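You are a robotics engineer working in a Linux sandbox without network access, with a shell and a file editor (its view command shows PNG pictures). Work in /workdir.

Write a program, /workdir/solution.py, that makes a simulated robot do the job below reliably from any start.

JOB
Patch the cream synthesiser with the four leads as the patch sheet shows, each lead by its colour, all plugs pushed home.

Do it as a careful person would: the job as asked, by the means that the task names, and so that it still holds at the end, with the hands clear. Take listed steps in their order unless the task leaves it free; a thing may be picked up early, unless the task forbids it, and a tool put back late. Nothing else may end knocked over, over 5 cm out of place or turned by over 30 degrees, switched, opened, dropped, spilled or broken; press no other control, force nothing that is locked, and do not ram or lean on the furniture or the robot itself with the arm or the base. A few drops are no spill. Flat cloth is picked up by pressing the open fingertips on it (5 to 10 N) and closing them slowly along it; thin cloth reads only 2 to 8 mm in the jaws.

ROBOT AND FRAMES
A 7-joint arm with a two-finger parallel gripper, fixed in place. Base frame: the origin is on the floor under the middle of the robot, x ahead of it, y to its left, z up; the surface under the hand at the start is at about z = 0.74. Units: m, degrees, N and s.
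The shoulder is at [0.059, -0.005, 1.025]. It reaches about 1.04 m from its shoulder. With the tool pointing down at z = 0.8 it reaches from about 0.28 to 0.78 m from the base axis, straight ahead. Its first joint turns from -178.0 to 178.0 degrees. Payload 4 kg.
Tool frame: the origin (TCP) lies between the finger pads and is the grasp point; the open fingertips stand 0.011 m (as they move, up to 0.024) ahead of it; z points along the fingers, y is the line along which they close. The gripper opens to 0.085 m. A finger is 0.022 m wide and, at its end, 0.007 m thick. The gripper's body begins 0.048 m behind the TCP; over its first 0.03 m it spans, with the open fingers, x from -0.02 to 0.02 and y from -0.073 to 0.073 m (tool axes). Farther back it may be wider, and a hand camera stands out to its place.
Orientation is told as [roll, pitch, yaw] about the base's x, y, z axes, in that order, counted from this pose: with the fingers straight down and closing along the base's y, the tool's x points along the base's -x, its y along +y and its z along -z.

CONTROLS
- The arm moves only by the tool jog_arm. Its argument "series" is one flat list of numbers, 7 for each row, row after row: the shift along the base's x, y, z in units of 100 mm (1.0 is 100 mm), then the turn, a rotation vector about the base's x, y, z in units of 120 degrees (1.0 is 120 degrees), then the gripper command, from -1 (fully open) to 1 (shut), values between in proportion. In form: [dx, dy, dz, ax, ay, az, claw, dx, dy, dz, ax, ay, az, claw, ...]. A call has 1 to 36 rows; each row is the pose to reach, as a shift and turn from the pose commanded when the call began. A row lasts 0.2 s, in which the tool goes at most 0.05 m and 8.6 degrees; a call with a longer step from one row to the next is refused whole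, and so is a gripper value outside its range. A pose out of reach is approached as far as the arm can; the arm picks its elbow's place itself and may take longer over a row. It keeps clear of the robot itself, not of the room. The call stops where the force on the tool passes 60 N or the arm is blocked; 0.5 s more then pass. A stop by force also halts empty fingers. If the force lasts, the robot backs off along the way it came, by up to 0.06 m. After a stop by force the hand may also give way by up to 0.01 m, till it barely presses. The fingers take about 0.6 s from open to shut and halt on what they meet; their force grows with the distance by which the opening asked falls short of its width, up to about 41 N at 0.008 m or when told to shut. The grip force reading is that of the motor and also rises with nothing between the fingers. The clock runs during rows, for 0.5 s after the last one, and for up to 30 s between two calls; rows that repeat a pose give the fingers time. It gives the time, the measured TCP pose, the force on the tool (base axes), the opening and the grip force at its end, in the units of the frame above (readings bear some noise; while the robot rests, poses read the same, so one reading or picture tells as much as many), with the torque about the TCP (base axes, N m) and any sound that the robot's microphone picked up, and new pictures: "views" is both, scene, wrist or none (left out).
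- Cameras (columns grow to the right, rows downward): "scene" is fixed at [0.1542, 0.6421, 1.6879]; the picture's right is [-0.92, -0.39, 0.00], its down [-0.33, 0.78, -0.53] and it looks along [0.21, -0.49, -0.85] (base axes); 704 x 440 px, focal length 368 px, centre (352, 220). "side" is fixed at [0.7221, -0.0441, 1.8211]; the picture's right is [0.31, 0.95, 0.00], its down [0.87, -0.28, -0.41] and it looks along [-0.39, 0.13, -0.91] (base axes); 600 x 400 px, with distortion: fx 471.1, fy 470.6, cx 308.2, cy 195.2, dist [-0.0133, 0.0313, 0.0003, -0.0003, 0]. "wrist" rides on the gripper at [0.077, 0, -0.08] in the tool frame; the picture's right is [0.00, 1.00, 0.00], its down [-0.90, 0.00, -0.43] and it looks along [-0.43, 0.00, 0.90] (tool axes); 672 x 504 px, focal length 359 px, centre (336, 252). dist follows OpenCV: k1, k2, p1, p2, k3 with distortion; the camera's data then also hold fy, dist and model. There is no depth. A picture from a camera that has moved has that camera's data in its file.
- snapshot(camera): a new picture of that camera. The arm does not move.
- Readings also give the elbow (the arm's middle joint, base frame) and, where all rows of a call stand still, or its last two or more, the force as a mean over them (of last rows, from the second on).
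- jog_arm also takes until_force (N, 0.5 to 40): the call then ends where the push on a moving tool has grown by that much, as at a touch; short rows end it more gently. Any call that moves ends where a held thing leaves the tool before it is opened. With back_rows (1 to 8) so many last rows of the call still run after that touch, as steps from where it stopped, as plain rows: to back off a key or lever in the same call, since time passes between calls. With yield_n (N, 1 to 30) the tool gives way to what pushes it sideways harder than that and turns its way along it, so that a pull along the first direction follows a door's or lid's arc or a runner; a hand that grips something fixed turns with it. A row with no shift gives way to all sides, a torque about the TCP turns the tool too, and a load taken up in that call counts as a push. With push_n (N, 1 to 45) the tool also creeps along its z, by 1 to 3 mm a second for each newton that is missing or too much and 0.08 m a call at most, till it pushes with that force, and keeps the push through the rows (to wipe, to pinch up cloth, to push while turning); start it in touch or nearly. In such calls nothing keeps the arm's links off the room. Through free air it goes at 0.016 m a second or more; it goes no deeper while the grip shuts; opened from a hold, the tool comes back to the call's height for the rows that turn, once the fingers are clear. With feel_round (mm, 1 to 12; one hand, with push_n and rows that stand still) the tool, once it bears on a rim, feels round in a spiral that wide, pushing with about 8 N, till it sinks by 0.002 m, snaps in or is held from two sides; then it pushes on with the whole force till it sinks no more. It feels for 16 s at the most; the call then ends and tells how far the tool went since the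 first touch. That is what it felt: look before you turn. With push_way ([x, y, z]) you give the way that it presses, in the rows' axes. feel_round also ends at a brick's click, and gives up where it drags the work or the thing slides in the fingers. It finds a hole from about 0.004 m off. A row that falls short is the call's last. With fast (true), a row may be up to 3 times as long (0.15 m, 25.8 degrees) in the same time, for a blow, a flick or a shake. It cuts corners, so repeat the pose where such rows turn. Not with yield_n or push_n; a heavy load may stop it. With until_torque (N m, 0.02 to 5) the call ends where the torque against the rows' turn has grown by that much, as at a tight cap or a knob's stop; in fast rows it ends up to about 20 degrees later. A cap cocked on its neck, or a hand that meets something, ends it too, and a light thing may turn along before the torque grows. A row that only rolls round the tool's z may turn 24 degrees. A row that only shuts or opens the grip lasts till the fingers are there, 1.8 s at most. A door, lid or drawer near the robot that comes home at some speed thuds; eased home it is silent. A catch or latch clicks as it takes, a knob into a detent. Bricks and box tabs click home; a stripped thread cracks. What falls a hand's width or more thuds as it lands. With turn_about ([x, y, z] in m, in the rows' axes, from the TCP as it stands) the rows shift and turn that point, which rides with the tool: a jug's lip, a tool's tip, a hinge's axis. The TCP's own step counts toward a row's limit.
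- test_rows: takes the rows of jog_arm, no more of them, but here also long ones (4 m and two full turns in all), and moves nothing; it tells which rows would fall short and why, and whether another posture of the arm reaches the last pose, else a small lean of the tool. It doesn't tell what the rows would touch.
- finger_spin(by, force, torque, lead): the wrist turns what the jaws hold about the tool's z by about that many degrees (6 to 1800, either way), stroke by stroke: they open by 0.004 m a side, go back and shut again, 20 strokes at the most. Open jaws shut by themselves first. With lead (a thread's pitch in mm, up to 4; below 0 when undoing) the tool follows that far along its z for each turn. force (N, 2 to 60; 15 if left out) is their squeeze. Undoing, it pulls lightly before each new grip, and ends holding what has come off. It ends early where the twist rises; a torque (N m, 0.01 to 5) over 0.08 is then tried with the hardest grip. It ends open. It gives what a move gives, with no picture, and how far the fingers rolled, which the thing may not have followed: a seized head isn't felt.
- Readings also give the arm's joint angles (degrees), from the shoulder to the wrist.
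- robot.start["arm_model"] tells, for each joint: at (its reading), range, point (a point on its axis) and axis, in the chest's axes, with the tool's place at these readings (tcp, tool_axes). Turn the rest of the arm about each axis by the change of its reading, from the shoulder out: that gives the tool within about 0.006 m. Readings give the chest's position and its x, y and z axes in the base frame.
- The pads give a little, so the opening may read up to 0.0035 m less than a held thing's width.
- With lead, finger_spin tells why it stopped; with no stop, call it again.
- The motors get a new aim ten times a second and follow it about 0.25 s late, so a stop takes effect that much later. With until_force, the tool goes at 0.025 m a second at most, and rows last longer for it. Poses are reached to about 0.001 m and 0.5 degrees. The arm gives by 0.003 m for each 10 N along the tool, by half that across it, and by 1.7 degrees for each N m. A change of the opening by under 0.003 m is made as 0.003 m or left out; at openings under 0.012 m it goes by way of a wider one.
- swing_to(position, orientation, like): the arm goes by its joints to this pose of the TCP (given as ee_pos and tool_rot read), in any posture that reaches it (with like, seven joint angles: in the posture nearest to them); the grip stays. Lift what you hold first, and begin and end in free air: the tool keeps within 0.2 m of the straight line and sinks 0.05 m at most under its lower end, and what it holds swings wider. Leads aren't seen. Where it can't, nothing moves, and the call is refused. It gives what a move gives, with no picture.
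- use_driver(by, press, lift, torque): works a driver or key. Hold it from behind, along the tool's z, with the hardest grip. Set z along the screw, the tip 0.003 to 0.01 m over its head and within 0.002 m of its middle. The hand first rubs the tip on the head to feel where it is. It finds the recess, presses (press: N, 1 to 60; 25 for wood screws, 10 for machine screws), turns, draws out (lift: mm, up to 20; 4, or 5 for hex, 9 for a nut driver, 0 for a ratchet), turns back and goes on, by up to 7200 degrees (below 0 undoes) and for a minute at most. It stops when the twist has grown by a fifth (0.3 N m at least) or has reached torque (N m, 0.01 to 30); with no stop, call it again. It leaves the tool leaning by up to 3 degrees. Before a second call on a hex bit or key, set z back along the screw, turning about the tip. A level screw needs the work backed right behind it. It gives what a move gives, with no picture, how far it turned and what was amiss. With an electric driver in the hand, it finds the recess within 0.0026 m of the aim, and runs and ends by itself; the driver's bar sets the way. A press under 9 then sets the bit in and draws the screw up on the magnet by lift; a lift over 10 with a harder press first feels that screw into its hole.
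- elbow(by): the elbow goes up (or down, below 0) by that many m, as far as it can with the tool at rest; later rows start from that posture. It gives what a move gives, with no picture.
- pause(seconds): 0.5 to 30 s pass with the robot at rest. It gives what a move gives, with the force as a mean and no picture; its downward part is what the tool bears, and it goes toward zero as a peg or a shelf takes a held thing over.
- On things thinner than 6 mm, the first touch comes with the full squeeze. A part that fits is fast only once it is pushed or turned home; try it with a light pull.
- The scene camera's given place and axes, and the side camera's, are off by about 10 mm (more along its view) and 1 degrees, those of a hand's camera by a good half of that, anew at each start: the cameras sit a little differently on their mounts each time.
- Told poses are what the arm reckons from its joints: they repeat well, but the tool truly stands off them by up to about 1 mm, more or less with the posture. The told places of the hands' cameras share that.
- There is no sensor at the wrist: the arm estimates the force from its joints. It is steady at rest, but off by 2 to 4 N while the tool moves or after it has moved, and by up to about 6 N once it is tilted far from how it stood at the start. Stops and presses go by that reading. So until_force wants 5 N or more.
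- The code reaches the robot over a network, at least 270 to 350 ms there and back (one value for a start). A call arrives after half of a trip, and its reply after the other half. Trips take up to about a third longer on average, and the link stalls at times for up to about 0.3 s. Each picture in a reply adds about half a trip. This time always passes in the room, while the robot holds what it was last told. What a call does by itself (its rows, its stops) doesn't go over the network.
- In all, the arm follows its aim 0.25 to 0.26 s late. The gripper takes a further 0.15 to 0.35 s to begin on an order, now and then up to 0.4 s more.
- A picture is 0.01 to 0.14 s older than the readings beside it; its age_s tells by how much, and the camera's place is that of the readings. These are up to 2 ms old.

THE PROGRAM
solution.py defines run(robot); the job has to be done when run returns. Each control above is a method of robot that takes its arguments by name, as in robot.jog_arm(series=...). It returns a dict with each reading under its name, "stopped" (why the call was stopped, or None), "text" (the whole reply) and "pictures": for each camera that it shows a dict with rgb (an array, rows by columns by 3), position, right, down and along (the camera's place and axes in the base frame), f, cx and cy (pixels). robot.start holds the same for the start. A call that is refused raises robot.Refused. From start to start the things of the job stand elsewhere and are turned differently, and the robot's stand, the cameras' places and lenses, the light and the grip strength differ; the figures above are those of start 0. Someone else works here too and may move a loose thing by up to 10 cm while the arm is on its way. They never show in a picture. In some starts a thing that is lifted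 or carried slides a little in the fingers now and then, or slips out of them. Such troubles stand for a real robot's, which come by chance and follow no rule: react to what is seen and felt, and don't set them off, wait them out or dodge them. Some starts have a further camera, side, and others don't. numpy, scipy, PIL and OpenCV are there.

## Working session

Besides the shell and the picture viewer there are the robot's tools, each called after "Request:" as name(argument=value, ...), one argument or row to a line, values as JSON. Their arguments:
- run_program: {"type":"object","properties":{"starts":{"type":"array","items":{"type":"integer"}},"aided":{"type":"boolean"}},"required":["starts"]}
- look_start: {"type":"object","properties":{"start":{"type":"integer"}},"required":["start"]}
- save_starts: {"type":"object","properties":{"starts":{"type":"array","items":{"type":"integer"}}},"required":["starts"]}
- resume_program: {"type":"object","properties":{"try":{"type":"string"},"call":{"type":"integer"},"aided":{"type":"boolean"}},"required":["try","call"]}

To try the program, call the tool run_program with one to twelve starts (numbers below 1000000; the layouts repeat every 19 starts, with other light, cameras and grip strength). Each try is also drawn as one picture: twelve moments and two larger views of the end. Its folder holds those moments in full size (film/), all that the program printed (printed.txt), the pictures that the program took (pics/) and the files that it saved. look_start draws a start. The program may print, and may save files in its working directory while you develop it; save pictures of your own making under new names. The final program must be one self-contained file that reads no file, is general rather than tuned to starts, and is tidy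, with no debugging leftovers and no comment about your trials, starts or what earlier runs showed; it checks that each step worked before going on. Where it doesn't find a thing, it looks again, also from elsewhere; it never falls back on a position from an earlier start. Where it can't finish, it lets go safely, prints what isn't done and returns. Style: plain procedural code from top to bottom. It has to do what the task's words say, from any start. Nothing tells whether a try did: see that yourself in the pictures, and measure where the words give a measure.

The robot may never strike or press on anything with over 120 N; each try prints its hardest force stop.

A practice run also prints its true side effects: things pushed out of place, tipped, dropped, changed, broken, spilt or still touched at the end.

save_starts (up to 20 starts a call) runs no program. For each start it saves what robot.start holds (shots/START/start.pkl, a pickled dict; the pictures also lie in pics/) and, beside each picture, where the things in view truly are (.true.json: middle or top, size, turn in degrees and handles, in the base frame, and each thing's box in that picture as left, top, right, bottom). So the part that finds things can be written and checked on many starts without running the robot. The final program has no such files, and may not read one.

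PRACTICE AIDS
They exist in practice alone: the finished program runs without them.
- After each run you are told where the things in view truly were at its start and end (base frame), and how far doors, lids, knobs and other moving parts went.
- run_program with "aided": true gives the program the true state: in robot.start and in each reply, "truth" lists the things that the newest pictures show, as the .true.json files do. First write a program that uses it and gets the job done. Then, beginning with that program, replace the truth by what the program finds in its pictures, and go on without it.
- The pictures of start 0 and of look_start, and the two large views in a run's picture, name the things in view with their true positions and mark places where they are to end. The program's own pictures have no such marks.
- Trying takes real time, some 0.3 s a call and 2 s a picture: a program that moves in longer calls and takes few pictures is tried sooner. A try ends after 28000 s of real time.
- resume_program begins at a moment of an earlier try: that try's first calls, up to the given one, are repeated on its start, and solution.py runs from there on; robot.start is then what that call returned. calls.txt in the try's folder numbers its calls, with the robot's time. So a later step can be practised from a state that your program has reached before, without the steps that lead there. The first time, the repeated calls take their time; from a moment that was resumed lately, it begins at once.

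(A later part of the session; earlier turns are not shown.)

```bash
cd /workdir; cat src/a_head* src/b_cam* src/c_synth*; cat dev.py; cat t58.py t59.py; cat mkres.py; cat c1.py; cat src/z_debug.py
```

```text
"""Patch the synthesiser as its patch sheet shows.

Lengths are in metres and in the base frame; angles are in radians unless a name says otherwise.
A plug is told by its tip and by its axis, which points from the cable to the tip.
"""
from types import SimpleNamespace

import cv2
import numpy as np
from scipy import ndimage
from scipy.optimize import least_squares, minimize
from scipy.spatial.transform import Rotation

UP = np.array([0.0, 0.0, 1.0])
TOOL_DOWN = np.diag([-1.0, 1.0, -1.0])
CAMERA_IN_TOOL = np.array([0.077, 0.0, -0.08])
INKS = {"red": (1.0, 0.0), "blue": (-0.45, -0.9), "yellow": (0.15, 1.0), "green": (-0.8, 0.6)}  # in chroma
COLOURS = tuple(INKS)

# The synthesiser in its own frame: u to the right, v to the back, from the middle of its panel.
SYNTH_HEIGHT, NUT = 0.058, 0.0008
SYNTH_HALF = (0.185, 0.105)
SOCKETS = {(col, row): ((col - 1.5) * 0.085, 0.0187 - 0.044 * row) for col in range(4) for row in range(3)}
KNOBS = [((col - 1.5) * 0.085, 0.064) for col in range(4)]

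# The sheet: the height of its middle, its lean, and its socket symbols in the order of SOCKETS.
SHEET_MIDDLE, SHEET_LEAN = 0.133, np.radians(30)
SYMBOL_RIGHT = np.array([(col - 1.5) * 0.0968 for col, _ in SOCKETS])
SYMBOL_UP = np.array([(1 - row) * 0.0714 for _, row in SOCKETS])

# A plug, measured from its tip.
PIN, MIDDLE, BARREL_END, PLUG_LENGTH = 0.030, 0.046, 0.062, 0.074
PIN_RADIUS, BARREL_RADIUS = 0.0032, 0.007

CABLE_LENGTH, CABLE_STEP = 0.4, 0.008
UNSEEN = 0.15       # how much a hidden place counts as showing a cable

OPENING = 0.024     # of the fingers round a plug
FLOOR_GAP = 0.0008  # least room between the fingertips and what a plug lies on
HOVER = 0.06        # height from which a plug is approached, and to which it is lifted
AIM_HEIGHT = 0.055  # of a plug's tip over its socket when it arrives there
ENTRY = 0.013       # how deep a pin goes into its socket before it is pushed
ARM_STIFFNESS = 2400  # N/m

W = SimpleNamespace()  # the robot and all that is known of the world


# ---------------------------------------------------------------- geometry

def unit(v):
    return np.asarray(v, float) / np.linalg.norm(v)


def heading(angle):
    return np.array([np.cos(angle), np.sin(angle), 0.0])


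def turn(rotvec):
    return Rotation.from_rotvec(rotvec).as_matrix()


def rotation_of(rpy_deg):
    return Rotation.from_euler("xyz", rpy_deg, degrees=True).as_matrix() @ TOOL_DOWN


def rpy_of(R):
    return Rotation.from_matrix(R @ TOOL_DOWN.T).as_euler("xyz", degrees=True)


def synth_point(u, v, height=0.0, synth=None):
    """The place of a point given in the synthesiser's frame; a synth is (x, y, panel z, yaw)."""
    s = W.synth if synth is None else synth
    u, v, height = (np.asarray(k, float)[..., None] for k in (u, v, height))
    return s[:3] + u * heading(s[3]) + v * heading(s[3] + np.pi / 2) + height * UP


def synth_uv(points):
    d = points - W.synth[:3]
    return d @ heading(W.synth[3]), d @ heading(W.synth[3] + np.pi / 2)


def apart(synth, other):
    """About how far the synthesiser's ends lie apart between two poses."""
    return np.linalg.norm((synth - other) * [1, 1, 0, 0.15])


def off_synth(points):
    """How far points lie outside the synthesiser, seen from above; negative inside."""
    u, v = synth_uv(points)
    return np.maximum(abs(u) - SYNTH_HALF[0], abs(v) - SYNTH_HALF[1])


def support(points):
    """The height of the panel or table under points."""
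    return np.where(off_synth(points) < 0, W.synth[2], W.table)


def socket_point(socket):
    return synth_point(*SOCKETS[socket])


def free_sockets(colour):
    return [socket for socket in W.patch[colour] if socket not in W.seated]


def anchors(colour):
    """Where a lead leaves those of its plugs that stand in sockets."""
    return [socket_point(socket) + (PLUG_LENGTH - PIN) * UP for socket in W.seated if W.seated[socket] == colour]


def slack(colour, ends):
    """For rows of places: how much farther the lead could easily reach."""
    return np.min([np.ones(len(ends))] + [0.35 - np.linalg.norm(ends - a, axis=1) for a in anchors(colour)], 0)


# ---------------------------------------------------------------- the hand camera

def camera_pose(pic, mount=None):
    """Place and axes of the camera, corrected by the measured error of its mount."""
    mount = W.mount if mount is None else mount
    R = Rotation.from_matrix(np.c_[pic["right"], pic["down"], pic["along"]]).as_matrix()
    return np.array(pic["position"]) + R @ mount[:3], R @ turn(mount[3:])


def project(pic, points, mount=None):
    origin, R = camera_pose(pic, mount)
    local = (points - origin) @ R
    return local[..., :2] / np.maximum(local[..., 2:], 1e-3) * pic["f"] + [pic["cx"] - 0.5, pic["cy"] - 0.5]


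def rays(pic, pixels, mount=None):
    origin, R = camera_pose(pic, mount)
    flat = (np.asarray(pixels, float) - [pic["cx"] - 0.5, pic["cy"] - 0.5]) / pic["f"]
    return origin, flat @ R[:, :2].T + R[:, 2]


def on_level(pic, pixels, z, mount=None):
    origin, ray = rays(pic, pixels, mount)
    return origin + ray * ((z - origin[2]) / ray[..., 2:])


def in_picture(pic, pixels, margin=0):
    rows, columns = pic["rgb"].shape[:2]
    return ((pixels >= margin) & (pixels < [columns - margin, rows - margin])).all(-1)


def sample(image, pixels, outside=0.0):
    pixels = np.clip(pixels, -1e4, 1e4).astype(np.float32)
    return cv2.remap(image, pixels[..., 0], pixels[..., 1], cv2.INTER_LINEAR, borderValue=(outside,) * 4)


def blur(image, sigma):
    return cv2.GaussianBlur(image, (0, 0), sigma)


def log_grey(pic):
    return np.log(pic["rgb"].astype(np.float32).mean(2) + 15)


def level_grid(centre, half_x, half_y, step):
    """Points of a level grid; the first index runs along x, the second along y."""
    x, y = np.meshgrid(np.arange(-half_x, half_x + step / 2, step), np.arange(-half_y, half_y + step / 2, step),
                       indexing="ij")
    return np.stack([x, y, 0 * x], -1) + centre


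# ---------------------------------------------------------------- finding the synthesiser

def search_synth(pic):
    """Match a drawing of the panel, its dark cheeks and its knobs. Gives the score and the pose."""
    step, z = 0.003, W.table + SYNTH_HEIGHT
    grid = level_grid(np.array([0.5, 0.1, z]), 0.55, 0.75, step)
    grey = log_grey(pic)
    image = sample(grey, project(pic, grid), float(np.median(grey)))
    image = blur(image, 0.8) - blur(image, 6)
    local = level_grid(np.zeros(3), 0.219, 0.219, step)
    best = (0.0, None)
    for yaw in np.radians(np.arange(-180, 180, 2.5)):
        u, v = local @ heading(yaw), local @ heading(yaw + np.pi / 2)
        drawing = np.zeros(u.shape, np.float32)
        body = (abs(u) < SYNTH_HALF[0] + 0.002) & (abs(v) < SYNTH_HALF[1])
        drawing[body] = 0.25
        drawing[body & (abs(u) > 0.174)] = -1.0
        for ku, kv in KNOBS:
            drawing[np.hypot(u - ku, v - kv) < 0.011] = -1.5
        score = cv2.matchTemplate(image, blur(drawing, 1.2) - blur(drawing, 6), cv2.TM_CCORR)
        _, top, _, (j, i) = cv2.minMaxLoc(score)
        if top > best[0]:
            n = len(local)
            near = (abs(u) < SYNTH_HALF[0] + 0.01) & (abs(v) < SYNTH_HALF[1])
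            fit = np.corrcoef(image[i:i + n, j:j + n][near], (blur(drawing, 1.2) - blur(drawing, 6))[near])[0, 1]
            best = (top, fit, np.r_[grid[i + n // 2, j + n // 2], yaw])
    return best[1:]


HOLE_STEP = 0.0004


def hole_response(image):
    """How much each place of a flattened picture looks like a dark hole in a lighter nut."""
    grid = level_grid(np.zeros(3), 0.0064, 0.0064, HOLE_STEP)
    r, angle = np.hypot(grid[..., 0], grid[..., 1]), np.arctan2(grid[..., 1], grid[..., 0])
    disc, ring = np.clip((0.0037 - r) / 0.0006, 0, 1), np.clip((0.001 - abs(r - 0.0048)) / 0.0004, 0, 1)
    sides = []
    for side in np.arange(6) * np.pi / 3:
        part = np.maximum(0, np.cos(angle - side)) ** 2
        kernel = ring * part / (ring * part).sum() - disc * part / (disc * part).sum()
        sides.append(cv2.filter2D(image, -1, kernel.astype(np.float32)))
    return np.min(sides, 0), np.mean(sides, 0)


def peak(response):
    """The place of the highest value, finer than the grid, or None where it lies on the border."""
    i, j = np.unravel_index(response.argmax(), response.shape)
    if not (0 < i < response.shape[0] - 1 and 0 < j < response.shape[1] - 1):
        return None
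    lines = (response[i - 1:i + 2, j], response[i, j - 1:j + 2])
    return np.array([i, j]) + [(c - a) / (2 * (2 * b - a - c) + 1e-9) for a, b, c in lines]


def find_holes(pic, shift, slack):
    """Pixels of the free sockets, if all lie within shift of their places and each within slack more."""
    grey, half, n = log_grey(pic), shift + slack + 0.0064, int(round(slack / HOLE_STEP))
    local = level_grid(np.zeros(3), half, half, HOLE_STEP)
    found = {}
    for socket in SOCKETS:
        pixels = project(pic, local + socket_point(socket) + NUT * UP)
        if socket not in W.seated and in_picture(pic, pixels[len(local) // 2, len(local) // 2], 4):
            found[socket] = hole_response(sample(grey, pixels, float(grey.max())))
    if not found:
        return {}
    total = sum(np.clip(cv2.dilate(least, np.ones((n, n))), 0, 0.4) for least, _ in found.values())
    total = blur(total, 2)[16 + n:-16 - n, 16 + n:-16 - n]
    i, j = np.array(np.unravel_index(total.argmax(), total.shape)) + 16
    holes = {}
    for socket, (least, mean) in found.items():
        window = np.s_[i:i + 2 * n + 1, j:j + 2 * n + 1]
        at = peak((mean + np.minimum(0, least - 0.5 * mean))[window])
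        if at is not None and least[window][tuple(np.rint(at).astype(int))] > 0.12:
            holes[socket] = project(pic, socket_point(socket) + local[i, j] + np.r_[at * HOLE_STEP, NUT])
    return holes


def fit_synth(pics, holes, with_mount):
    """Fit the synthesiser's place on the table, and if asked the camera's mount, to the holes. Gives their misses."""
    def misses(x):
        return np.concatenate([
            (on_level(pic, np.array(list(seen.values())), x[2] + NUT, x[4:])
             - synth_point(*np.array([SOCKETS[s] for s in seen]).T, synth=x[:4]))[:, :2]
            for pic, seen in zip(pics, holes) if seen])

    start = np.r_[W.synth, W.mount]
    free = [0, 1, 3] + [4, 5, 6, 7, 8, 9] * with_mount
    spread = np.array([0.1, 0.1, 0.0, 0.2, 0.01, 0.01, 0.015, 0.015, 0.015, 0.015])[free]

    def filled(y):
        x = start.copy()
        x[free] += y * spread
        return x

    fit = least_squares(lambda y: np.r_[misses(filled(y)).ravel() / 0.0003, y], np.zeros(len(free)), loss="soft_l1")
    x = filled(fit.x)
    W.synth, W.mount = x[:4], x[4:]
    return np.linalg.norm(misses(x), axis=1)


def calibrate(pics):
    """Measure the camera's mount and the synthesiser's pose from pictures of its holes."""
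    for count, shift, slack in ((1, 0.024, 0.006), (len(pics), 0.02, 0.005), (len(pics), 0.002, 0.003)):
        holes = [find_holes(pic, shift, slack) for pic in pics[:count]]
        if not any(holes):
            return False
        misses = fit_synth(pics, holes, True)
    return sum(len(seen) >= 4 for seen in holes) >= 3 and np.median(misses) < 0.0006


PRINT_STEP, PRINT_RANGE = 0.0015, 0.126


def panel_print(pics, border):
    """The dark marks that the pictures show at the panel's level, on a grid in the synthesiser's frame."""
    grid = level_grid(np.zeros(3), SYNTH_HALF[0] + border, SYNTH_HALF[1] + border, PRINT_STEP)
    points, total, count = synth_point(grid[..., 0], grid[..., 1]), 0.0, 0.0
    for pic in pics:
        pixels, sight = project(pic, points), points - camera_pose(pic)[0]
        seen = sample(unhidden(pic), pixels) * (-sight[..., 2] / (sight**2).sum(-1) > 1.1).astype(np.float32)
        grey = sample(blur(log_grey(pic), 0.6), pixels)
        total += np.clip(blur(grey * seen, 3) / (blur(seen, 3) + 1e-3) - blur(grey, 0.5), -0.15, 0.15) * (seen > 0.99)
        count += seen
    return (total / np.maximum(count, 1)).astype(np.float32)


def match_print(pics):
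    """The pose near the known one at which the panel's print fits the pictures best, and how well it does.

    The print repeats from column to column, so the known pose is favoured over those that fit about as well.
    """
    image, options = panel_print(pics, PRINT_RANGE), []
    for yaw in np.radians(np.r_[-24:25:1.5]):
        rotation = cv2.getRotationMatrix2D((np.array(W.print.shape[::-1]) - 1) / 2, np.degrees(yaw), 1)
        score = cv2.matchTemplate(image, cv2.warpAffine(W.print, rotation, W.print.shape[::-1]), cv2.TM_CCORR)
        for margin in (0, len(score) // 2 - 3):
            _, top, _, at = cv2.minMaxLoc(score[margin:len(score) - margin, margin:len(score) - margin])
            place = synth_point(*((np.array(at[::-1]) + margin) * PRINT_STEP - PRINT_RANGE))
            options.append((np.r_[place, W.synth[3] + yaw], top / (W.print**2).sum()))
    return max(options, key=lambda option: option[1] * (1.4 if apart(option[0], W.synth) < 0.007 else 1))


def follow_synth(pics):
    """Follow the synthesiser if the pictures show that it has been moved. Tells whether it was."""
    before, (pose, fit) = W.synth, match_print(pics)
    if fit < 0.16:
        return False
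    W.synth = pose
    holes = [find_holes(pic, 0.005, 0.003) for pic in pics]
    measured = sum(map(len, holes)) >= 5 and np.median(fit_synth(pics, holes, False)) < 0.001
    if not measured:
        W.synth = pose
    if apart(W.synth, before) < (0.002 if measured and fit > 0.3 else 0.007):
        W.synth = before
        return False
    trace('MOVED', fit, measured, W.synth - before)
    return True
import glob, json, pickle, time, sys, os
for _f in sorted(glob.glob('/workdir/src/[a-y]_*.py')): exec(compile(open(_f).read(),_f,'exec'))
from mont import mont
from t3 import truth
def load(f):
    c={k:(np.array(v) if isinstance(v,list) else v) for k,v in json.load(open(f[:-4]+'.json')).items()}
    c['rgb']=cv2.imread(f)[...,::-1].copy(); return c
def true_synth(i):
    T=truth(i%19)+truth(i%19+19); s=[t for t in T if t['name']=='patch synthesiser'][0]
    return np.r_[s['centre'][:2],0.798,np.radians(s['yaw'])]
np.set_printoptions(suppress=True,precision=4,linewidth=200)
W.table=0.74; W.mount=np.zeros(6)
def logs(pat='runs/008_*'):
    return {int(d.split('start')[1]):pickle.load(open(d+'/log.pkl','rb')) for d in sorted(glob.glob(pat))}
def bgr(p): return p['rgb'][...,::-1].copy()
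def setup(log):
    W.table=0.74; W.mount=np.zeros(6); W.seated={}
    W.synth=search_synth(log[0][1])[1]; pics=[e[1] for e in log if e[0]=='cal']
    return calibrate(pics),pics
def setup2(i,log):
    read_arm(pickle.load(open(f'shots/{i}/start.pkl','rb')))
    for e in log:
        p,R=forward(e[2][None])[:2]; e[1].update(tcp=p[0],tool=R[0],gap=0.085 if e[0] in('over','sheet','cal') else 0.024)
    setup(log); W.wood=wood_colour(log[0][1])
def draw(pic,plugs,im=None):
    im=bgr(pic) if im is None else im
    for p in plugs:
        a=project(pic,p.tip-np.array([0,0.03,0.062,0.074])[:,None]*p.axis)
        for k in a: cv2.circle(im,tuple(int(j) for j in np.rint(k*8)),14,(255,0,255) if p.flat else (0,255,255),-1,cv2.LINE_AA,3)
    return im
def runpics(d):
    log=pickle.load(open(d+'/log.pkl','rb')); fs=sorted(glob.glob(d+'/pics/*_wrist.png'),key=lambda f:int(os.path.basename(f).split('_')[0]))[-len(log):]
    return {e['n']:dict(e,file=f) for e,f in zip(log,fs)}
def getpic(e,restore=True):
    if restore: vars(W).update(e['W'])
    return dict(load(e['file']),tcp=e['tcp'],tool=e['tool'],gap=e['gap'])
def showpics(d,ns,cols=3,scale=0.7,crop=None):
    P=runpics(d); ims=[]
    for n in ns:
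        n=max(k for k in P if k<=n); im=cv2.imread(P[n]['file'])
        if crop: im=im[crop[0]:crop[1],crop[2]:crop[3]].copy()
        cv2.putText(im,str(n),(5,22),0,0.8,(255,0,255),2); ims.append(im)
    mont(ims,cols,'/workdir/v/a.png',scale)
VERB=False
def trace(*a,**k):
    if VERB: print(*a)
def tplug(e,near,colour=''):
    return min([t for t in e['truth'] if colour+' patch plug' in t['name']],key=lambda t:np.linalg.norm(np.array(t['centre'])-near))
def draw_strokes(pic,tip,axis,crop=(170,470,280,396),z=4):
    im=cv2.resize((255*(bgr(pic)[crop[0]:crop[1],crop[2]:crop[3]]/255.)**0.7).astype(np.uint8),None,fx=z,fy=z,interpolation=cv2.INTER_CUBIC)
    side=unit(np.cross(axis,camera_pose(pic)[0]-tip)); toward=np.cross(side,axis)
    way,r,a=STROKES[:3,:,None]
    for u in project(pic,tip-way*axis+r*(np.cos(a)*toward+np.sin(a)*side)):
        cv2.circle(im,tuple(int(k) for k in np.rint(((u-[crop[2],crop[0]]+0.5)*z-0.5)*8)),14,(0,255,255),-1,cv2.LINE_AA,3)
    return im
def loadW(d,n):
    import gzip
    W.tried=[]; W.trapped=[]; vars(W).update(pickle.load(gzip.open('/workdir/runs/%s/W%03d.pkl.gz'%(d,n))))
def why(d,n,colour):
    loadW(d,n); print('==',d,n,colour,W.synth)
    for plug in [p for p in W.loose if p.colour==colour]:
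        update_room([o for o in W.loose if o is not plug],colour)
        g=rate_grips(PLUGGING_GRIPS,plug); m=rate_grips(MOVING_GRIPS,plug); r=resting_places(plug)
        print(np.round(synth_uv(plug.middle),3),plug.axis.round(2),'plugging',[(round(float(c),2),x.kind[0],x.kind[2]) for c,x,_ in g[:3]],'moving',[(round(float(c),2),x.kind) for c,x,_ in m[:2]],'places',len(r))
    for s in free_sockets(colour):
        for t in (46,55):
            o=rate_pluggings(hold_of(grip(t),colour),s,W.q); print(' ',s,t,len(o),[(round(float(c),2),np.degrees(q).round().astype(int).tolist()) for c,q in o[:1]])
def loadW2(d,n):
    """state at a survey, with the pictures of that survey"""
    W.moves={c:0 for c in COLOURS}; W.courses={}; W.unsnapped=set(); loadW(d,n)
    P=runpics('/workdir/runs/'+d); ns=[k for k in sorted(P) if k<=n][-2:]; pics=[getpic(P[k],False) for k in ns]
    for p in W.loose: p.pics=pics
    if hasattr(W,'wires') and not W.courses: W.courses={c:(np.zeros(0),)*3 for c in COLOURS}
    return pics
def say(plan):
    if plan is None: return 'NONE'
    s='%.2f %s %s'%(plan.cost,plan.grip.kind,plan.socket)
    if plan.there is not None:
        p,R=(k[0] for k in forward(plan.there[None])[:2]); h=hold_of(plan.grip,'')
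        s+=' to %s by %.3f turn %d'%(np.round(synth_uv(p),2),np.linalg.norm((p+R@h.middle-plan.plug.middle)[:2]),np.degrees(np.arccos(np.clip(R@h.axis@plan.plug.axis,-1,1))))
    return s
class Fake:
    class Refused(Exception): pass
    def __init__(s): s.q=W.q.copy(); s.t=0; s.n=0
    def reply(s):
        p,R=forward(s.q[None])[:2]; s.n+=1
        return {'ee_pos':p[0],'tool_rot':rpy_of(R[0]),'joint angles':np.degrees(s.q),'force':[0,0,0],'finger_gap':W.opening,'text':'','stopped':None}
    def swing_to(s,position,orientation,like): s.t+=1+abs(np.radians(like)-s.q).max(); s.q=np.radians(like); return s.reply()
    def jog_arm(s,series,**k):
        p,R=forward(s.q[None])[:2]; s.t+=0.8+(np.linalg.norm(series[-7:-4])*4 if 'until_force' in k else len(series)/35)
        for r in np.reshape(series,(-1,7)): s.q=inverse(p+r[:3]/10,turn(np.radians(r[3:6]*120))@R,s.q[None],10,False)[0][0][:]
        return s.reply()
    def snapshot(s,camera):
        R=W.R; along=R@[-0.43,0,0.903]; right=R[:,1]
        return {'pictures':{'wrist':dict(rgb=np.zeros((504,672,3),np.uint8),position=W.p+R@CAMERA_IN_TOOL,right=right,down=np.cross(along,right),along=along,f=359,cx=336,cy=252)}}
_l2=loadW2
def loadW2(d,n):
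    pics=_l2(d,n); P=runpics('/workdir/runs/'+d)
    w=[l.split() for l in open('/workdir/runs/'+d+'/trace.txt') if ' wires ' in l and int(l.split()[0])<=n]
    W.views=[getpic(P[k],False) for k in [k for k in sorted(P) if k<=int(w[-1][0])][-int(w[-1][3]):]] if w else []
    return pics
exec(open('t57.py').read().split('for mode in range')[0])
M={(d[0],d[1]):est(d[3],0)[0]+0.25 for d in D if d[3]}
z5=[]
for d in sorted(glob.glob('runs/029_*')+glob.glob('runs/033_*')):
    L=pickle.load(open(d+'/log.pkl','rb')); hist={}
    ev=[l.split() for l in open(d+'/trace.txt')]
    for e in L:
        if not e['truth'] or e['W'].get('synth') is None: continue
        W.synth=e['W']['synth']
        for s in e['W']['seated']:
            for t in e['truth']:
                if 'patch plug' in t['name'] and t.get('tilt',90)<8 and np.linalg.norm(np.array(t['centre'][:2])-socket_point(s)[:2])<0.008:
                    h=hist.setdefault(s,[])
                    if not h or h[-1][1]!=t['centre'][2]: h.append((e['n'],t['centre'][2]))
    for s,h in hist.items():
        m=M.get((d[5:],s),np.nan)
        if h[-1][1]>0.8055:
            pu=[t for t in ev if len(t)>2 and t[2]=='pushed' and int(t[0])<=h[0][0]][-1]
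            print(d[5:],s,round(m,2),[(n,round(z*1000-800)) for n,z in h][:6],' '.join(pu[-5:]),[t[2]+'@'+t[0] for t in ev if len(t)>2 and t[2] in('SNAG','TAUT','TRAPPED') and h[-1][0]-25<=int(t[0])<=h[-1][0]])
        else: z5.append(m)
print(np.unique(np.round(z5,2),return_counts=True))
exec(open('dev.py').read())
ims=[]
for d,ns in [('037_start76',(36,97)),('037_start84',(36,81)),('037_start85',(36,82)),('033_start66',(36,80))]:
    P=runpics('runs/'+d)
    T=[int(l.split()[0]) for l in open('runs/'+d+'/trace.txt') if ' survey ' in l][:2]; w=[int(l.split()[0]) for l in open('runs/'+d+'/trace.txt') if ' wires ' in l][0]
    for n in (T[0],w,T[1]):
        im=cv2.imread(P[max(k for k in P if k<=n)]['file']); cv2.putText(im,'%s@%d'%(d[4:],n),(5,22),0,0.8,(255,0,255),2); ims.append(im)
mont(ims,3,'v/a.png',0.62)
# python3 mkres.py code.py TRY:CALL ...  -> solution.py that restores W and runs code.py's go()
import sys,glob,gzip,pickle,base64,re,os
states={}
for a in sys.argv[2:]:
    d,n=a.split(':'); n=int(n); d='runs/'+d
    f=max((f for f in glob.glob(d+'/W*.pkl.gz') if int(re.findall(r'W(\d+)',f)[0])<=n),key=lambda f:int(re.findall(r'W(\d+)',f)[0]))
    S=pickle.load(gzip.open(f)); log=pickle.load(open(d+'/log.pkl','rb'))
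    S.update([e for e in log if e['n']<=n][-1]['W'])
    t=[float(l.split()[1]) for l in open(d+'/calls.txt') if l.split()[0]==str(n)][0]
    states[t]=base64.b64encode(gzip.compress(pickle.dumps(S))).decode()
os.system('sh build.sh')
open('solution.py','a').write('\nSTATES=%r\n'%states+open(sys.argv[1]).read()+'''
def _run(robot):
    import gzip,base64
    S=pickle.loads(gzip.decompress(base64.b64decode(STATES[min(STATES,key=lambda t:abs(t-robot.start['time_s']))])))
    W.tried=[]; W.snapped=False; W.trapped=[]; W.lay=[]
    vars(W).update(S); W.robot=robot; note(robot.start); W.opening=0.0 if W.gap<0.018 else OPENING; update_room()
    go()
''')
def go():
    W.views=[]; W.tugged=False
    plugs=[p for p in W.loose if p.colour=='green']
    plugs=survey('green')
    plan=plan_next(plugs)
    trace('plan', plan.cost, plan.grip.kind, plan.there is not None, plan.socket, np.degrees(plan.q).round())
    carry_out(plan); look_over()
    patch_lead('green', False)
    overview()


# DEBUG
import pickle, traceback, os
np.set_printoptions(suppress=True, precision=4, linewidth=250)
LOG = []; SW = []
class Spy:
    def __init__(s, robot):
        s.r = robot; s.start = robot.start; s.Refused = robot.Refused; s.n = 0; s.t = 0; s.truth = None
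    def __getattr__(s, name):
        def call(**k):
            try: r = getattr(s.r, name)(**k)
            except s.Refused as e:
                trace('REFUSED', name, e); raise
            s.n += 1; s.t = r.get('time_s', s.t)
            if r.get('truth') and r.get('pictures'): s.truth = r['truth']
            if name == 'snapshot': LOG.append(dict(n=s.n, tcp=W.p, tool=W.R, gap=W.gap, q=W.q, truth=r.get('truth'), W=state()))
            if name == 'swing_to': SW.append(np.linalg.norm(r['force']))
            if any('reach' in x for x in r): trace('SHORT', name, [x for x in r if 'reach' in x])
            if 'heard' in r['text'] or (r.get('stopped') and 'until_force' not in k): trace('TEXT', r.get('stopped'), r['text'].partition('heard')[2][:80])
            return r
        return call
def state():
    import copy
    return copy.deepcopy({k: v for k, v in vars(W).items() if k in ('table', 'mount', 'synth', 'sheet', 'seated', 'wood', 'patch', 'last_seen', 'hold', 'unsnapped', 'courses', 'moves')})
def dump(name):
    pickle.dump({k: v for k, v in vars(W).items() if k not in ('robot', 'room')}, open(name, 'wb'))
def trace(tag, *a, pic=False):
    if pic: W.robot.snapshot(camera='wrist')
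    with open('trace.txt', 'a') as f: print(W.robot.n, round(W.robot.t), tag, *[round(x, 4) if isinstance(x, float) else x for x in a], file=f)
    if tag == 'survey':
        import gzip
        d = {k: v for k, v in vars(W).items() if k not in ('robot', 'room', 'views')}
        d['loose'] = [SimpleNamespace(**{k: v for k, v in vars(p).items() if k != 'pics'}) for p in W.loose]
        pickle.dump(d, gzip.open('W%03d.pkl.gz' % W.robot.n, 'wb', 1))
_run = run
def run(robot):
    try: _run(Spy(robot))
    except Exception:
        trace('CRASH', traceback.format_exc()); print('CRASH')
    trace('swingforce', np.round(np.sort(SW)[-5:], 1))
    pickle.dump(LOG, open('log.pkl', 'wb'))
```

```bash
cd /workdir; grep -n "def standing_height" -A 22 src/h_plug.py; grep -n "def unhidden" -A 14 src/*.py; grep -n "def edge_score" -B2 -A 32 src/h_plug.py; cat ed.py; grep -n "inspect\|pushed\|stays" runs/037_start75/trace.txt | cut -c1-260; tail -5 runs/037_start75/calls.txt; grep -n "inspect" runs/037_start78/trace.txt | cut -c1-60
```

```text
258:def standing_height(pics, socket):
259-    """How far the plug in a socket stands proud of home, and how well such a plug fits the pictures."""
260-    shifts = np.stack(np.meshgrid(*[np.r_[-0.001:0.0011:0.0005]] * 2, np.r_[-0.002:0.02:0.0005]), -1).reshape(-1, 3)
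261-    tips, axes = socket_point(socket) + shifts + (NUT - PIN) * UP, np.tile(-UP, (len(shifts), 1))
262-    score = edge_score(pics, tips, axes, 0.7, PIN)
263-    return shifts[score.argmax(), 2], score.max()
264-
265-
266-def trace_cable(pics, colour, start, direction, length):
267-    """The course of a cable that leaves start in this direction, and how surely each picture shows its points."""
268-    maps = [cable_map(pic, colour) for pic in pics]
269-    rng, courses, directions, costs = np.random.default_rng(0), start[None, None], direction[None], np.zeros(1)
270-
271-    def seen(points):
272-        return np.array([sample(image, project(pic, points[None]), UNSEEN)[0] for pic, image in zip(pics, maps)])
273-
274-    for _ in range(int(length / CABLE_STEP)):
275-        parent = np.arange(20000) % len(courses)
276-        onward = units(directions[parent] + rng.normal(size=(len(parent), 3)) * rng.choice([0.1, 0.4], (len(parent), 1)))
277-        points = courses[parent, -1] + CABLE_STEP * onward
278-        doubt, height = -np.log(0.1 + seen(points)), points[:, 2] - support(points)
279-        cost = (costs[parent] + 0.5 * (doubt.max(0) + doubt.mean(0)) + 2.5 * (1 - (onward * directions[parent]).sum(1))
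280-                + 3 * height + 300 * np.maximum(0, -height))
src/h_plug.py:37:def unhidden(pic):
src/h_plug.py-38-    """1 where the fingers don't hide the picture."""
src/h_plug.py-39-    if "unhidden" not in pic:
src/h_plug.py-40-        mask = np.ones(pic["rgb"].shape[:2], np.float32)
src/h_plug.py-41-        points = np.r_[finger_points(pic["gap"]), box_points((-0.016, 0.016), (-0.04, 0.04), (-0.043, -0.031), 0.01)]
src/h_plug.py-42-        for side in (-1, 1):
src/h_plug.py-43-            half = points[side * points[:, 1] >= pic["gap"] / 2 - 1e-6]
src/h_plug.py-44-            pixels = project(pic, half @ pic["tool"].T + pic["tcp"]).astype(np.int32)
src/h_plug.py-45-            cv2.fillConvexPoly(mask, cv2.convexHull(pixels), 0.0)
src/h_plug.py-46-        pic["unhidden"] = cv2.erode(mask, np.ones((5, 5)))
src/h_plug.py-47-    return pic["unhidden"]
src/h_plug.py-48-
src/h_plug.py-49-
src/h_plug.py-50-def shades(pic, sigma):
src/h_plug.py-51-    if sigma not in pic:
109-
110-
111:def edge_score(pics, tips, axes, sigma, hidden=0.0):
112-    """For rows of plug poses: how well the pictures, blurred by sigma, show edges along the strokes not hidden."""
113-    strokes, total, seen = STROKES[:, STROKES[0] >= hidden, None], 0.0, 0.0
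114-    for pic in pics:
115-        side = units(np.cross(axes, camera_pose(pic)[0] - tips))[:, None]
116-        toward = np.cross(side, axes[:, None])
117-        at, on = (project(pic, tips[:, None] - way * axes[:, None] + r * (np.cos(a) * toward + np.sin(a) * side))
118-                  for way, r, a in (strokes[:3], strokes[:3] + strokes[3:]))
119-        across = 1.15 * sigma * units((on - at)[..., ::-1] * [1, -1])
120-        step = np.linalg.norm(sample(shades(pic, sigma), at + across) - sample(shades(pic, sigma), at - across), axis=-1)
121-        shown = sample(unhidden(pic), at)
122-        total += (step / (step + 0.25) * shown).sum(1)
123-        seen += np.maximum(shown.sum(1), 0.6 * shown.shape[1])
124-    return total / seen
125-
126-
127-def plug_score(pics, colour, tips, axes, sigma=0.7):
128-    return edge_score(pics, tips, axes, sigma) + 0.3 * colour_score(pics, colour, tips, axes, 0.0017 * sigma)
129-
130-
131-def plug_at(colour, middle, axis, quality=0.0):
132-    return SimpleNamespace(colour=colour, middle=middle, axis=axis, tip=middle + MIDDLE * axis, quality=quality)
133-
134-
135-def plug_frame(axis, side=None):
136-    """Axes x along the plug, y level or else toward the given side, and z across both."""
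137-    side = np.cross(UP, axis) + [1e-9, 0, 0] if side is None else side
138-    side = unit(side - axis * (side @ axis))
139-    return np.c_[axis, side, np.cross(axis, side)]
140-
141-
142-def varied(plug, frame, rows):
143-    """Tips and axes for rows of three shifts and two leans of a plug, along the axes of the frame."""
def sub(f,a,b,n=1):
    f='/workdir/src/'+f; s=open(f).read(); assert s.count(a)>=1,(f,a); open(f,'w').write(s.replace(a,b) if n==0 else s.replace(a,b,n))
def cut(f,a,b,new):
    f='/workdir/src/'+f; s=open(f).read(); i=s.index(a); j=s.index(b,i) if b else len(s); open(f,'w').write(s[:i]+new+s[j:])
20:75 175 pushed True [(np.float64(9.1), 8), (np.float64(5.3), 7), (np.float64(2.8), 6), (np.float64(0.2), 8)] [ 0.0004  0.0018 -0.0308] [-2.2  2.7 15.3]
42:146 322 pushed True [(np.float64(11.8), 14), (np.float64(7.4), 12), (np.float64(4.9), 12), (np.float64(2.0), 12)] [-0.0004  0.0003 -0.0301] [-2.6  0.  19.9]
59:189 418 pushed True [(np.float64(11.3), 12), (np.float64(6.4), 9), (np.float64(4.0), 10), (np.float64(1.1), 10)] [ 0.0002 -0.0007 -0.0299] [-3.6 -2.5 20.3]
81:261 565 pushed True [(np.float64(8.4), 7), (np.float64(5.3), 7), (np.float64(2.9), 7), (np.float64(1.2), 10)] [-0.0003 -0.0006 -0.0297] [-4.5 -2.9 20.2]
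103:327 728 pushed True [(np.float64(8.1), 8), (np.float64(5.4), 9), (np.float64(2.1), 7), (np.float64(0.0), 10)] [ 0.0003  0.0021 -0.031 ] [ 0.4  2.4 20.1]
120:374 829 pushed True [(np.float64(12.5), 15), (np.float64(9.7), 16), (np.float64(6.3), 15), (np.float64(4.2), 15), (np.float64(1.9), 18)] [-0.0001  0.0008 -0.029 ] [-0.9  1.9 20.7]
137:411 915 pushed True [(np.float64(11.0), 15), (np.float64(6.2), 10), (np.float64(3.1), 10), (np.float64(1.0), 12)] [ 0.0001  0.001  -0.03  ] [-2.8  0.4 20.8]
154:453 1004 pushed True [(np.float64(11.6), 15), (np.float64(6.8), 11), (np.float64(3.1), 9), (np.float64(0.6), 10)] [-0.0004 -0.0009 -0.0304] [-3.7 -2.9 20.7]
156:475 1060 inspect 5 [((3, 0), np.float64(0.0), np.float64(0.6451)), ((1, 1), np.float64(-0.0005), np.float64(0.6499)), ((0, 0), np.float64(-0.0005), np.float64(0.6623)), ((1, 0), np.float64(0.0015), np.float64(0.649)), ((3, 2), np.float64(-0.0005), np.float
473 1055.0 s snapshot
474 1059.6 s swing_to
475 1059.9 s snapshot
476 1064.9 s swing_to
477 1065.2 s snapshot
190:512 1098 inspect 5 [((3, 0), np.float64(0.002), np.float
```

```bash
cd /workdir; cat src/f_move.py; grep -n "def rate_pluggings" -A 42 src/j_plan.py
```

```text
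# ---------------------------------------------------------------- moving

def note(reply):
    """Keep the readings of a reply."""
    W.p, W.R = np.array(reply["ee_pos"]), rotation_of(reply["tool_rot"])
    W.q, W.force = np.radians(reply["joint angles"]), np.array(reply["force"])
    W.gap = reply["finger_gap"]
    W.snapped |= "snap" in reply["text"].partition("heard")[2]
    return reply


def send(shifts, rotvecs, **options):
    """Move the tool through rows of shifts and turns, with the fingers at their set opening."""
    claw = np.clip(1 - 2 * W.opening / 0.085, -1, 1)
    rows = np.c_[10 * shifts, np.degrees(rotvecs) / 120, np.full(len(shifts), claw)]
    return note(W.robot.jog_arm(series=rows.ravel().tolist(), **options))


def jog(shift=(0, 0, 0), rotvec=(0, 0, 0), step=0.03, hold=0, **options):
    """Shift and turn the tool along a straight line, then stand still for some rows."""
    n = int(np.clip(np.ceil(max(np.linalg.norm(shift) / step, np.linalg.norm(rotvec) / 0.105)), 1, 36 - hold))
    parts = np.r_[np.arange(1, n + 1) / n, np.ones(hold)][:, None]
    return send(parts * shift, parts * rotvec, **options)


def glide(p, R=None, **options):
    rotvec = np.zeros(3) if R is None else Rotation.from_matrix(R @ W.R.T).as_rotvec()
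    return jog(p - W.p, rotvec, **options)


def set_fingers(opening):
    W.opening = opening
    jog(hold=1)


def touch_down(way, force=6, step=0.002):
    """Go down by way at the most, till something is felt. Tells whether it was."""
    return bool(jog(-way * UP, step=step, until_force=force)["stopped"])


def snapshot():
    """A picture of the hand camera, with the hand's state beside it."""
    return dict(W.robot.snapshot(camera="wrist")["pictures"]["wrist"], tcp=W.p, tool=W.R, gap=W.gap)


def swing(q):
    """Go to a posture by the joints. Tells whether the arm found a way."""
    p, R = forward(q[None])[:2]
    try:
        note(W.robot.swing_to(position=p[0].tolist(), orientation=rpy_of(R[0]).tolist(), like=np.degrees(q).tolist()))
    except W.robot.Refused:
        return False
    return True


def path_is_free(way, load):
    """Whether the hand, the arm and the plug that is the load stay clear between the given postures."""
    q = np.concatenate([np.linspace(a, b, int(abs(b - a).max() / 0.06) + 2) for a, b in zip(way, way[1:])])
    p, R = forward(q)[:2]
    rooms = [np.minimum(hand_room(p, R, min(W.gap, 0.04)), arm_room(q)) - 0.015, -sinking(W.room.ceiling, p, R)]
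    if load is not None:
        rooms.append(height_over(W.room.palm, load.tip - np.c_[[0.0, 0.03, 0.06]] * load.axis, p, R) - 0.01)
        rooms.append(slack(load.colour, p + R @ (load.tip - PLUG_LENGTH * load.axis)))
    return all(room.min() >= min(0, room[0] - 0.002, room[-1] - 0.002) for room in rooms)


def find_way(start, goal, load=None):
    """Postures that lead from start to goal, with the TCP on a straight line or on an arch over it; or None."""
    ends = forward(np.array([start, goal]))[0]
    for arch in (0.0, 0.03, 0.06, 0.1, 0.16, 0.24):
        for n in (1, 2, 3, 5, 8):
            part = np.linspace(0, 1, n + 1)[:, None]
            line = ends[0] + part * (ends[1] - ends[0]) + arch * np.sqrt(4 * part * (1 - part)) * UP
            way = start + part * (goal - start)
            way, reached = inverse(line, np.eye(3), way, rounds=10, ease=False, turn_weight=0.0)
            way[0], way[-1] = start, goal
            sag = np.linalg.norm(forward((way[1:] + way[:-1]) / 2)[0] - (line[1:] + line[:-1]) / 2, axis=1)
            if reached.all() and sag.max() < (0.045 if load is None else 0.025) and path_is_free(way, load):
                return list(way[1:])
    return None


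def raised(q, extra):
    """The posture straight above q in which the hand is over the ceiling, or as near to it as the arm gets."""
    p, R = forward(q[None])[:2]
    depth = sinking(W.room.ceiling, p, R)[0] + extra
    lifts = np.linspace(depth + 0.012, 0.001, 8)[:, None] * UP
    higher, reached = inverse(p + lifts, R, np.tile(q, (8, 1)), rounds=12, ease=False)
    return higher[reached.argmax()] if depth and reached.any() else q


def pull(p, R=None):
    """Go to a pose slowly, giving up where something holds the hand back. Tells whether it got there."""
    return any(not glide(p, R, step=step, until_force=force)["stopped"] for step, force in ((0.01, 6), (0.005, 7)))


def rise(top):
    """Go straight up to a height; if a lead hangs on the hand, slip out of it. Tells whether the hand is free."""
    start, behind = W.p, unit(-W.R[:, 2] * [1, 1, 0] + 1e-3 * W.R[:, 0] * [1, 1, 0])
    aside = np.cross(UP, behind)
    for dodge in (0 * UP, 0.07 * behind, -0.06 * behind, 0.13 * behind, 0.07 * aside, -0.07 * aside):
        if dodge.any():
            trace('SNAG', W.p - start, pic=True)
            level = np.r_[start[:2], max(start[2], W.p[2] - 0.06)]
            if hand_room(np.linspace(level, level + dodge, 10), np.tile(W.R, (10, 1, 1)), W.gap).min() < 0:
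                continue
            pull(level)
            pull(level + dodge)
        if pull(np.r_[W.p[:2], top]):
            return True
    return False


def swing_along(way, load):
    """Swing through postures. A half-patched lead goes in short steps, and one step back if it tugs at the synthesiser.

    Tells whether the arm got through.
    """
    tied = load is not None and bool(anchors(load.colour))
    for start, end in zip([W.q] + way, way):
        length = np.linalg.norm(np.diff(forward(np.array([start, end]))[0], axis=0))
        steps = int(max(length / 0.04, abs(end - start).max() / 0.6)) + 1 if tied else 1
        for q in np.linspace(start, end, steps + 1)[1:]:
            before = W.q
            if not swing(q):
                return False
            if tied and np.linalg.norm(W.force) > 8.5:
                trace('TAUT', W.force, pic=True)
                W.tugged = True
                swing(before)
                return False
    return True


def travel(goal, load=None):
    """Take the arm to a posture; under the ceiling it only goes straight up and down. Tells whether it got there."""
    W.tugged = False
    if abs(goal - W.q).max() < 0.005:
        return True
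    for extra in (0.0, 0.04, 0.1):
        start, end = raised(W.q, extra), raised(goal, extra)
        way = find_way(start, end, load)
        if way:
            break
    else:
        trace('NOPATH', load is not None)
        return False
    (top, over, p), (*_, R) = forward(np.array([start, end, goal]))[:2]
    if start is not W.q:
        if not rise(top[2]):
            return False
        way = find_way(W.q, end, load) or (way if abs(W.q - start).max() < 0.1 else None)
    if way is None:
        trace('NOPATH2', load is not None)
        return False
    return swing_along(way, load) and np.linalg.norm(over - W.p) < 0.01 and (end is goal or pull(p, R))


def slanted(azimuth, slant_deg):
    """The direction of a look that comes from the side of the azimuth, so far off the vertical."""
    slant = np.radians(slant_deg)
    return -np.sin(slant) * heading(azimuth) - np.cos(slant) * UP


def in_sight(target, direction):
    points = target - np.r_[0.012:0.15:0.004][:, None] * direction
    return (points[:, 2] > W.room.fixed[cell(points)]).all()


def look_at(target, distance, directions, tops=np.radians(np.r_[0:360:30])):
    """A picture of the target from the handiest of the directions, with its top toward one of the tops."""
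    in_tool = turn([0, -np.radians(15), 0])  # puts the target where the fingers leave the picture free
    p, R = [], []
    for direction in [d for d in directions if in_sight(target, d)] or directions:
        for top in tops:
            across = unit(np.cross(direction, heading(top)))
            R.append(np.c_[np.cross(across, direction), across, direction] @ in_tool.T)
            p.append(target - distance * direction - R[-1] @ CAMERA_IN_TOOL)
    p, R = np.array(p), np.array(R)
    free = hand_room(p, R, 0.04) > 0.03
    q = postures(p[free], R[free])[1]
    q = q[arm_room(q) > 0.02]
    for k in np.argsort(strain(q) + effort(q, W.q) + 30 * sinking(W.room.ceiling, *forward(q)[:2]))[:4]:
        if travel(q[k]):
            return snapshot()
    return None
113:def rate_pluggings(hold, socket, start):
114-    """The ways to push a held plug into a socket, as (cost, posture over the socket).
115-
116-    Where the hold leaves the hand no room to go all the way, the plug is gripped anew once its pin has entered.
117-    """
118-    azimuths = np.radians(np.r_[0:360:15])
119-    first, first_R = home_poses(hold, socket, azimuths)
120-    p, R = home_poses(hold_of(grip(55), hold.colour), socket, azimuths)
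121-    direct = hand_room(first, first_R, OPENING + 0.004) > 0
122-    p[direct], R[direct] = first[direct], first_R[direct]
123-    palm = height_over(W.room.palm, PALM, p, R)
124-    free = np.flatnonzero((hand_room(p, R, OPENING + 0.004) > 0)
125-                          & (hand_room(first + (PIN - ENTRY + 0.002) * UP, first_R, OPENING) > 0))
126-    row, q = postures(p[free], R[free])
127-    row = free[row]
128-    over, reached = inverse(first[row] + (PIN + AIM_HEIGHT) * UP, first_R[row], q, rounds=10, ease=False)
129-    away, left = inverse(p[row] - 0.04 * R[row, :, 2] + 0.03 * UP, R[row], q, rounds=8, ease=False)
130-    good = reached & left & (arm_room(q) > 0.005) & (np.maximum(abs(over - q), abs(away - q)).max(1) < 0.7)
131-    cost = 1.5 * ~direct + 30 * np.maximum(0, 0.02 - palm) + 12 * sinking(W.room.wires, p, R, PALM)
132-    for anchor in anchors(hold.colour):
133-        cost += 0.6 * ramp(-R[:, :, 2] @ unit((anchor - socket_point(socket)) * [1, 1, 0] + 1e-6), 0.1, 0.55)
134-    cost += sum(3 * ramp(R[:, :, 2] @ lean, 0.6, 0.9) for at, lean in W.trapped if at == socket)
135-    cost = cost[row] + strain(q) + strain(over) + effort(over, start)
136-    return sorted([(cost[k], over[k]) for k in np.flatnonzero(good)], key=lambda option: option[0])
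137-
138-
139-def nearest_socket(plug):
140-    return min(free_sockets(plug.colour), key=lambda socket: np.linalg.norm(socket_point(socket) - plug.middle))
141-
142-
143-def plan_plugging(plug):
144-    """Ways to take a loose plug straight to its socket."""
145-    socket = nearest_socket(plug)
146-    return [SimpleNamespace(cost=cost + more / 2, plug=plug, grip=g, q=q, there=None, socket=socket)
147-            for cost, g, q in rate_grips(PLUGGING_GRIPS, plug)[:8]
148-            for more, _ in rate_pluggings(hold_of(g, plug.colour), socket, q)[:1]]
149-
150-
151-def resting_places(plug, least_way):
152-    """Poses on the bare table or the panel in which the hand could lean over a plug, as (cost, tip, axis).
153-
154-    With a least way the plug is to be left there: it has to go that far, and it would spring back from a turn.
155-    """
```

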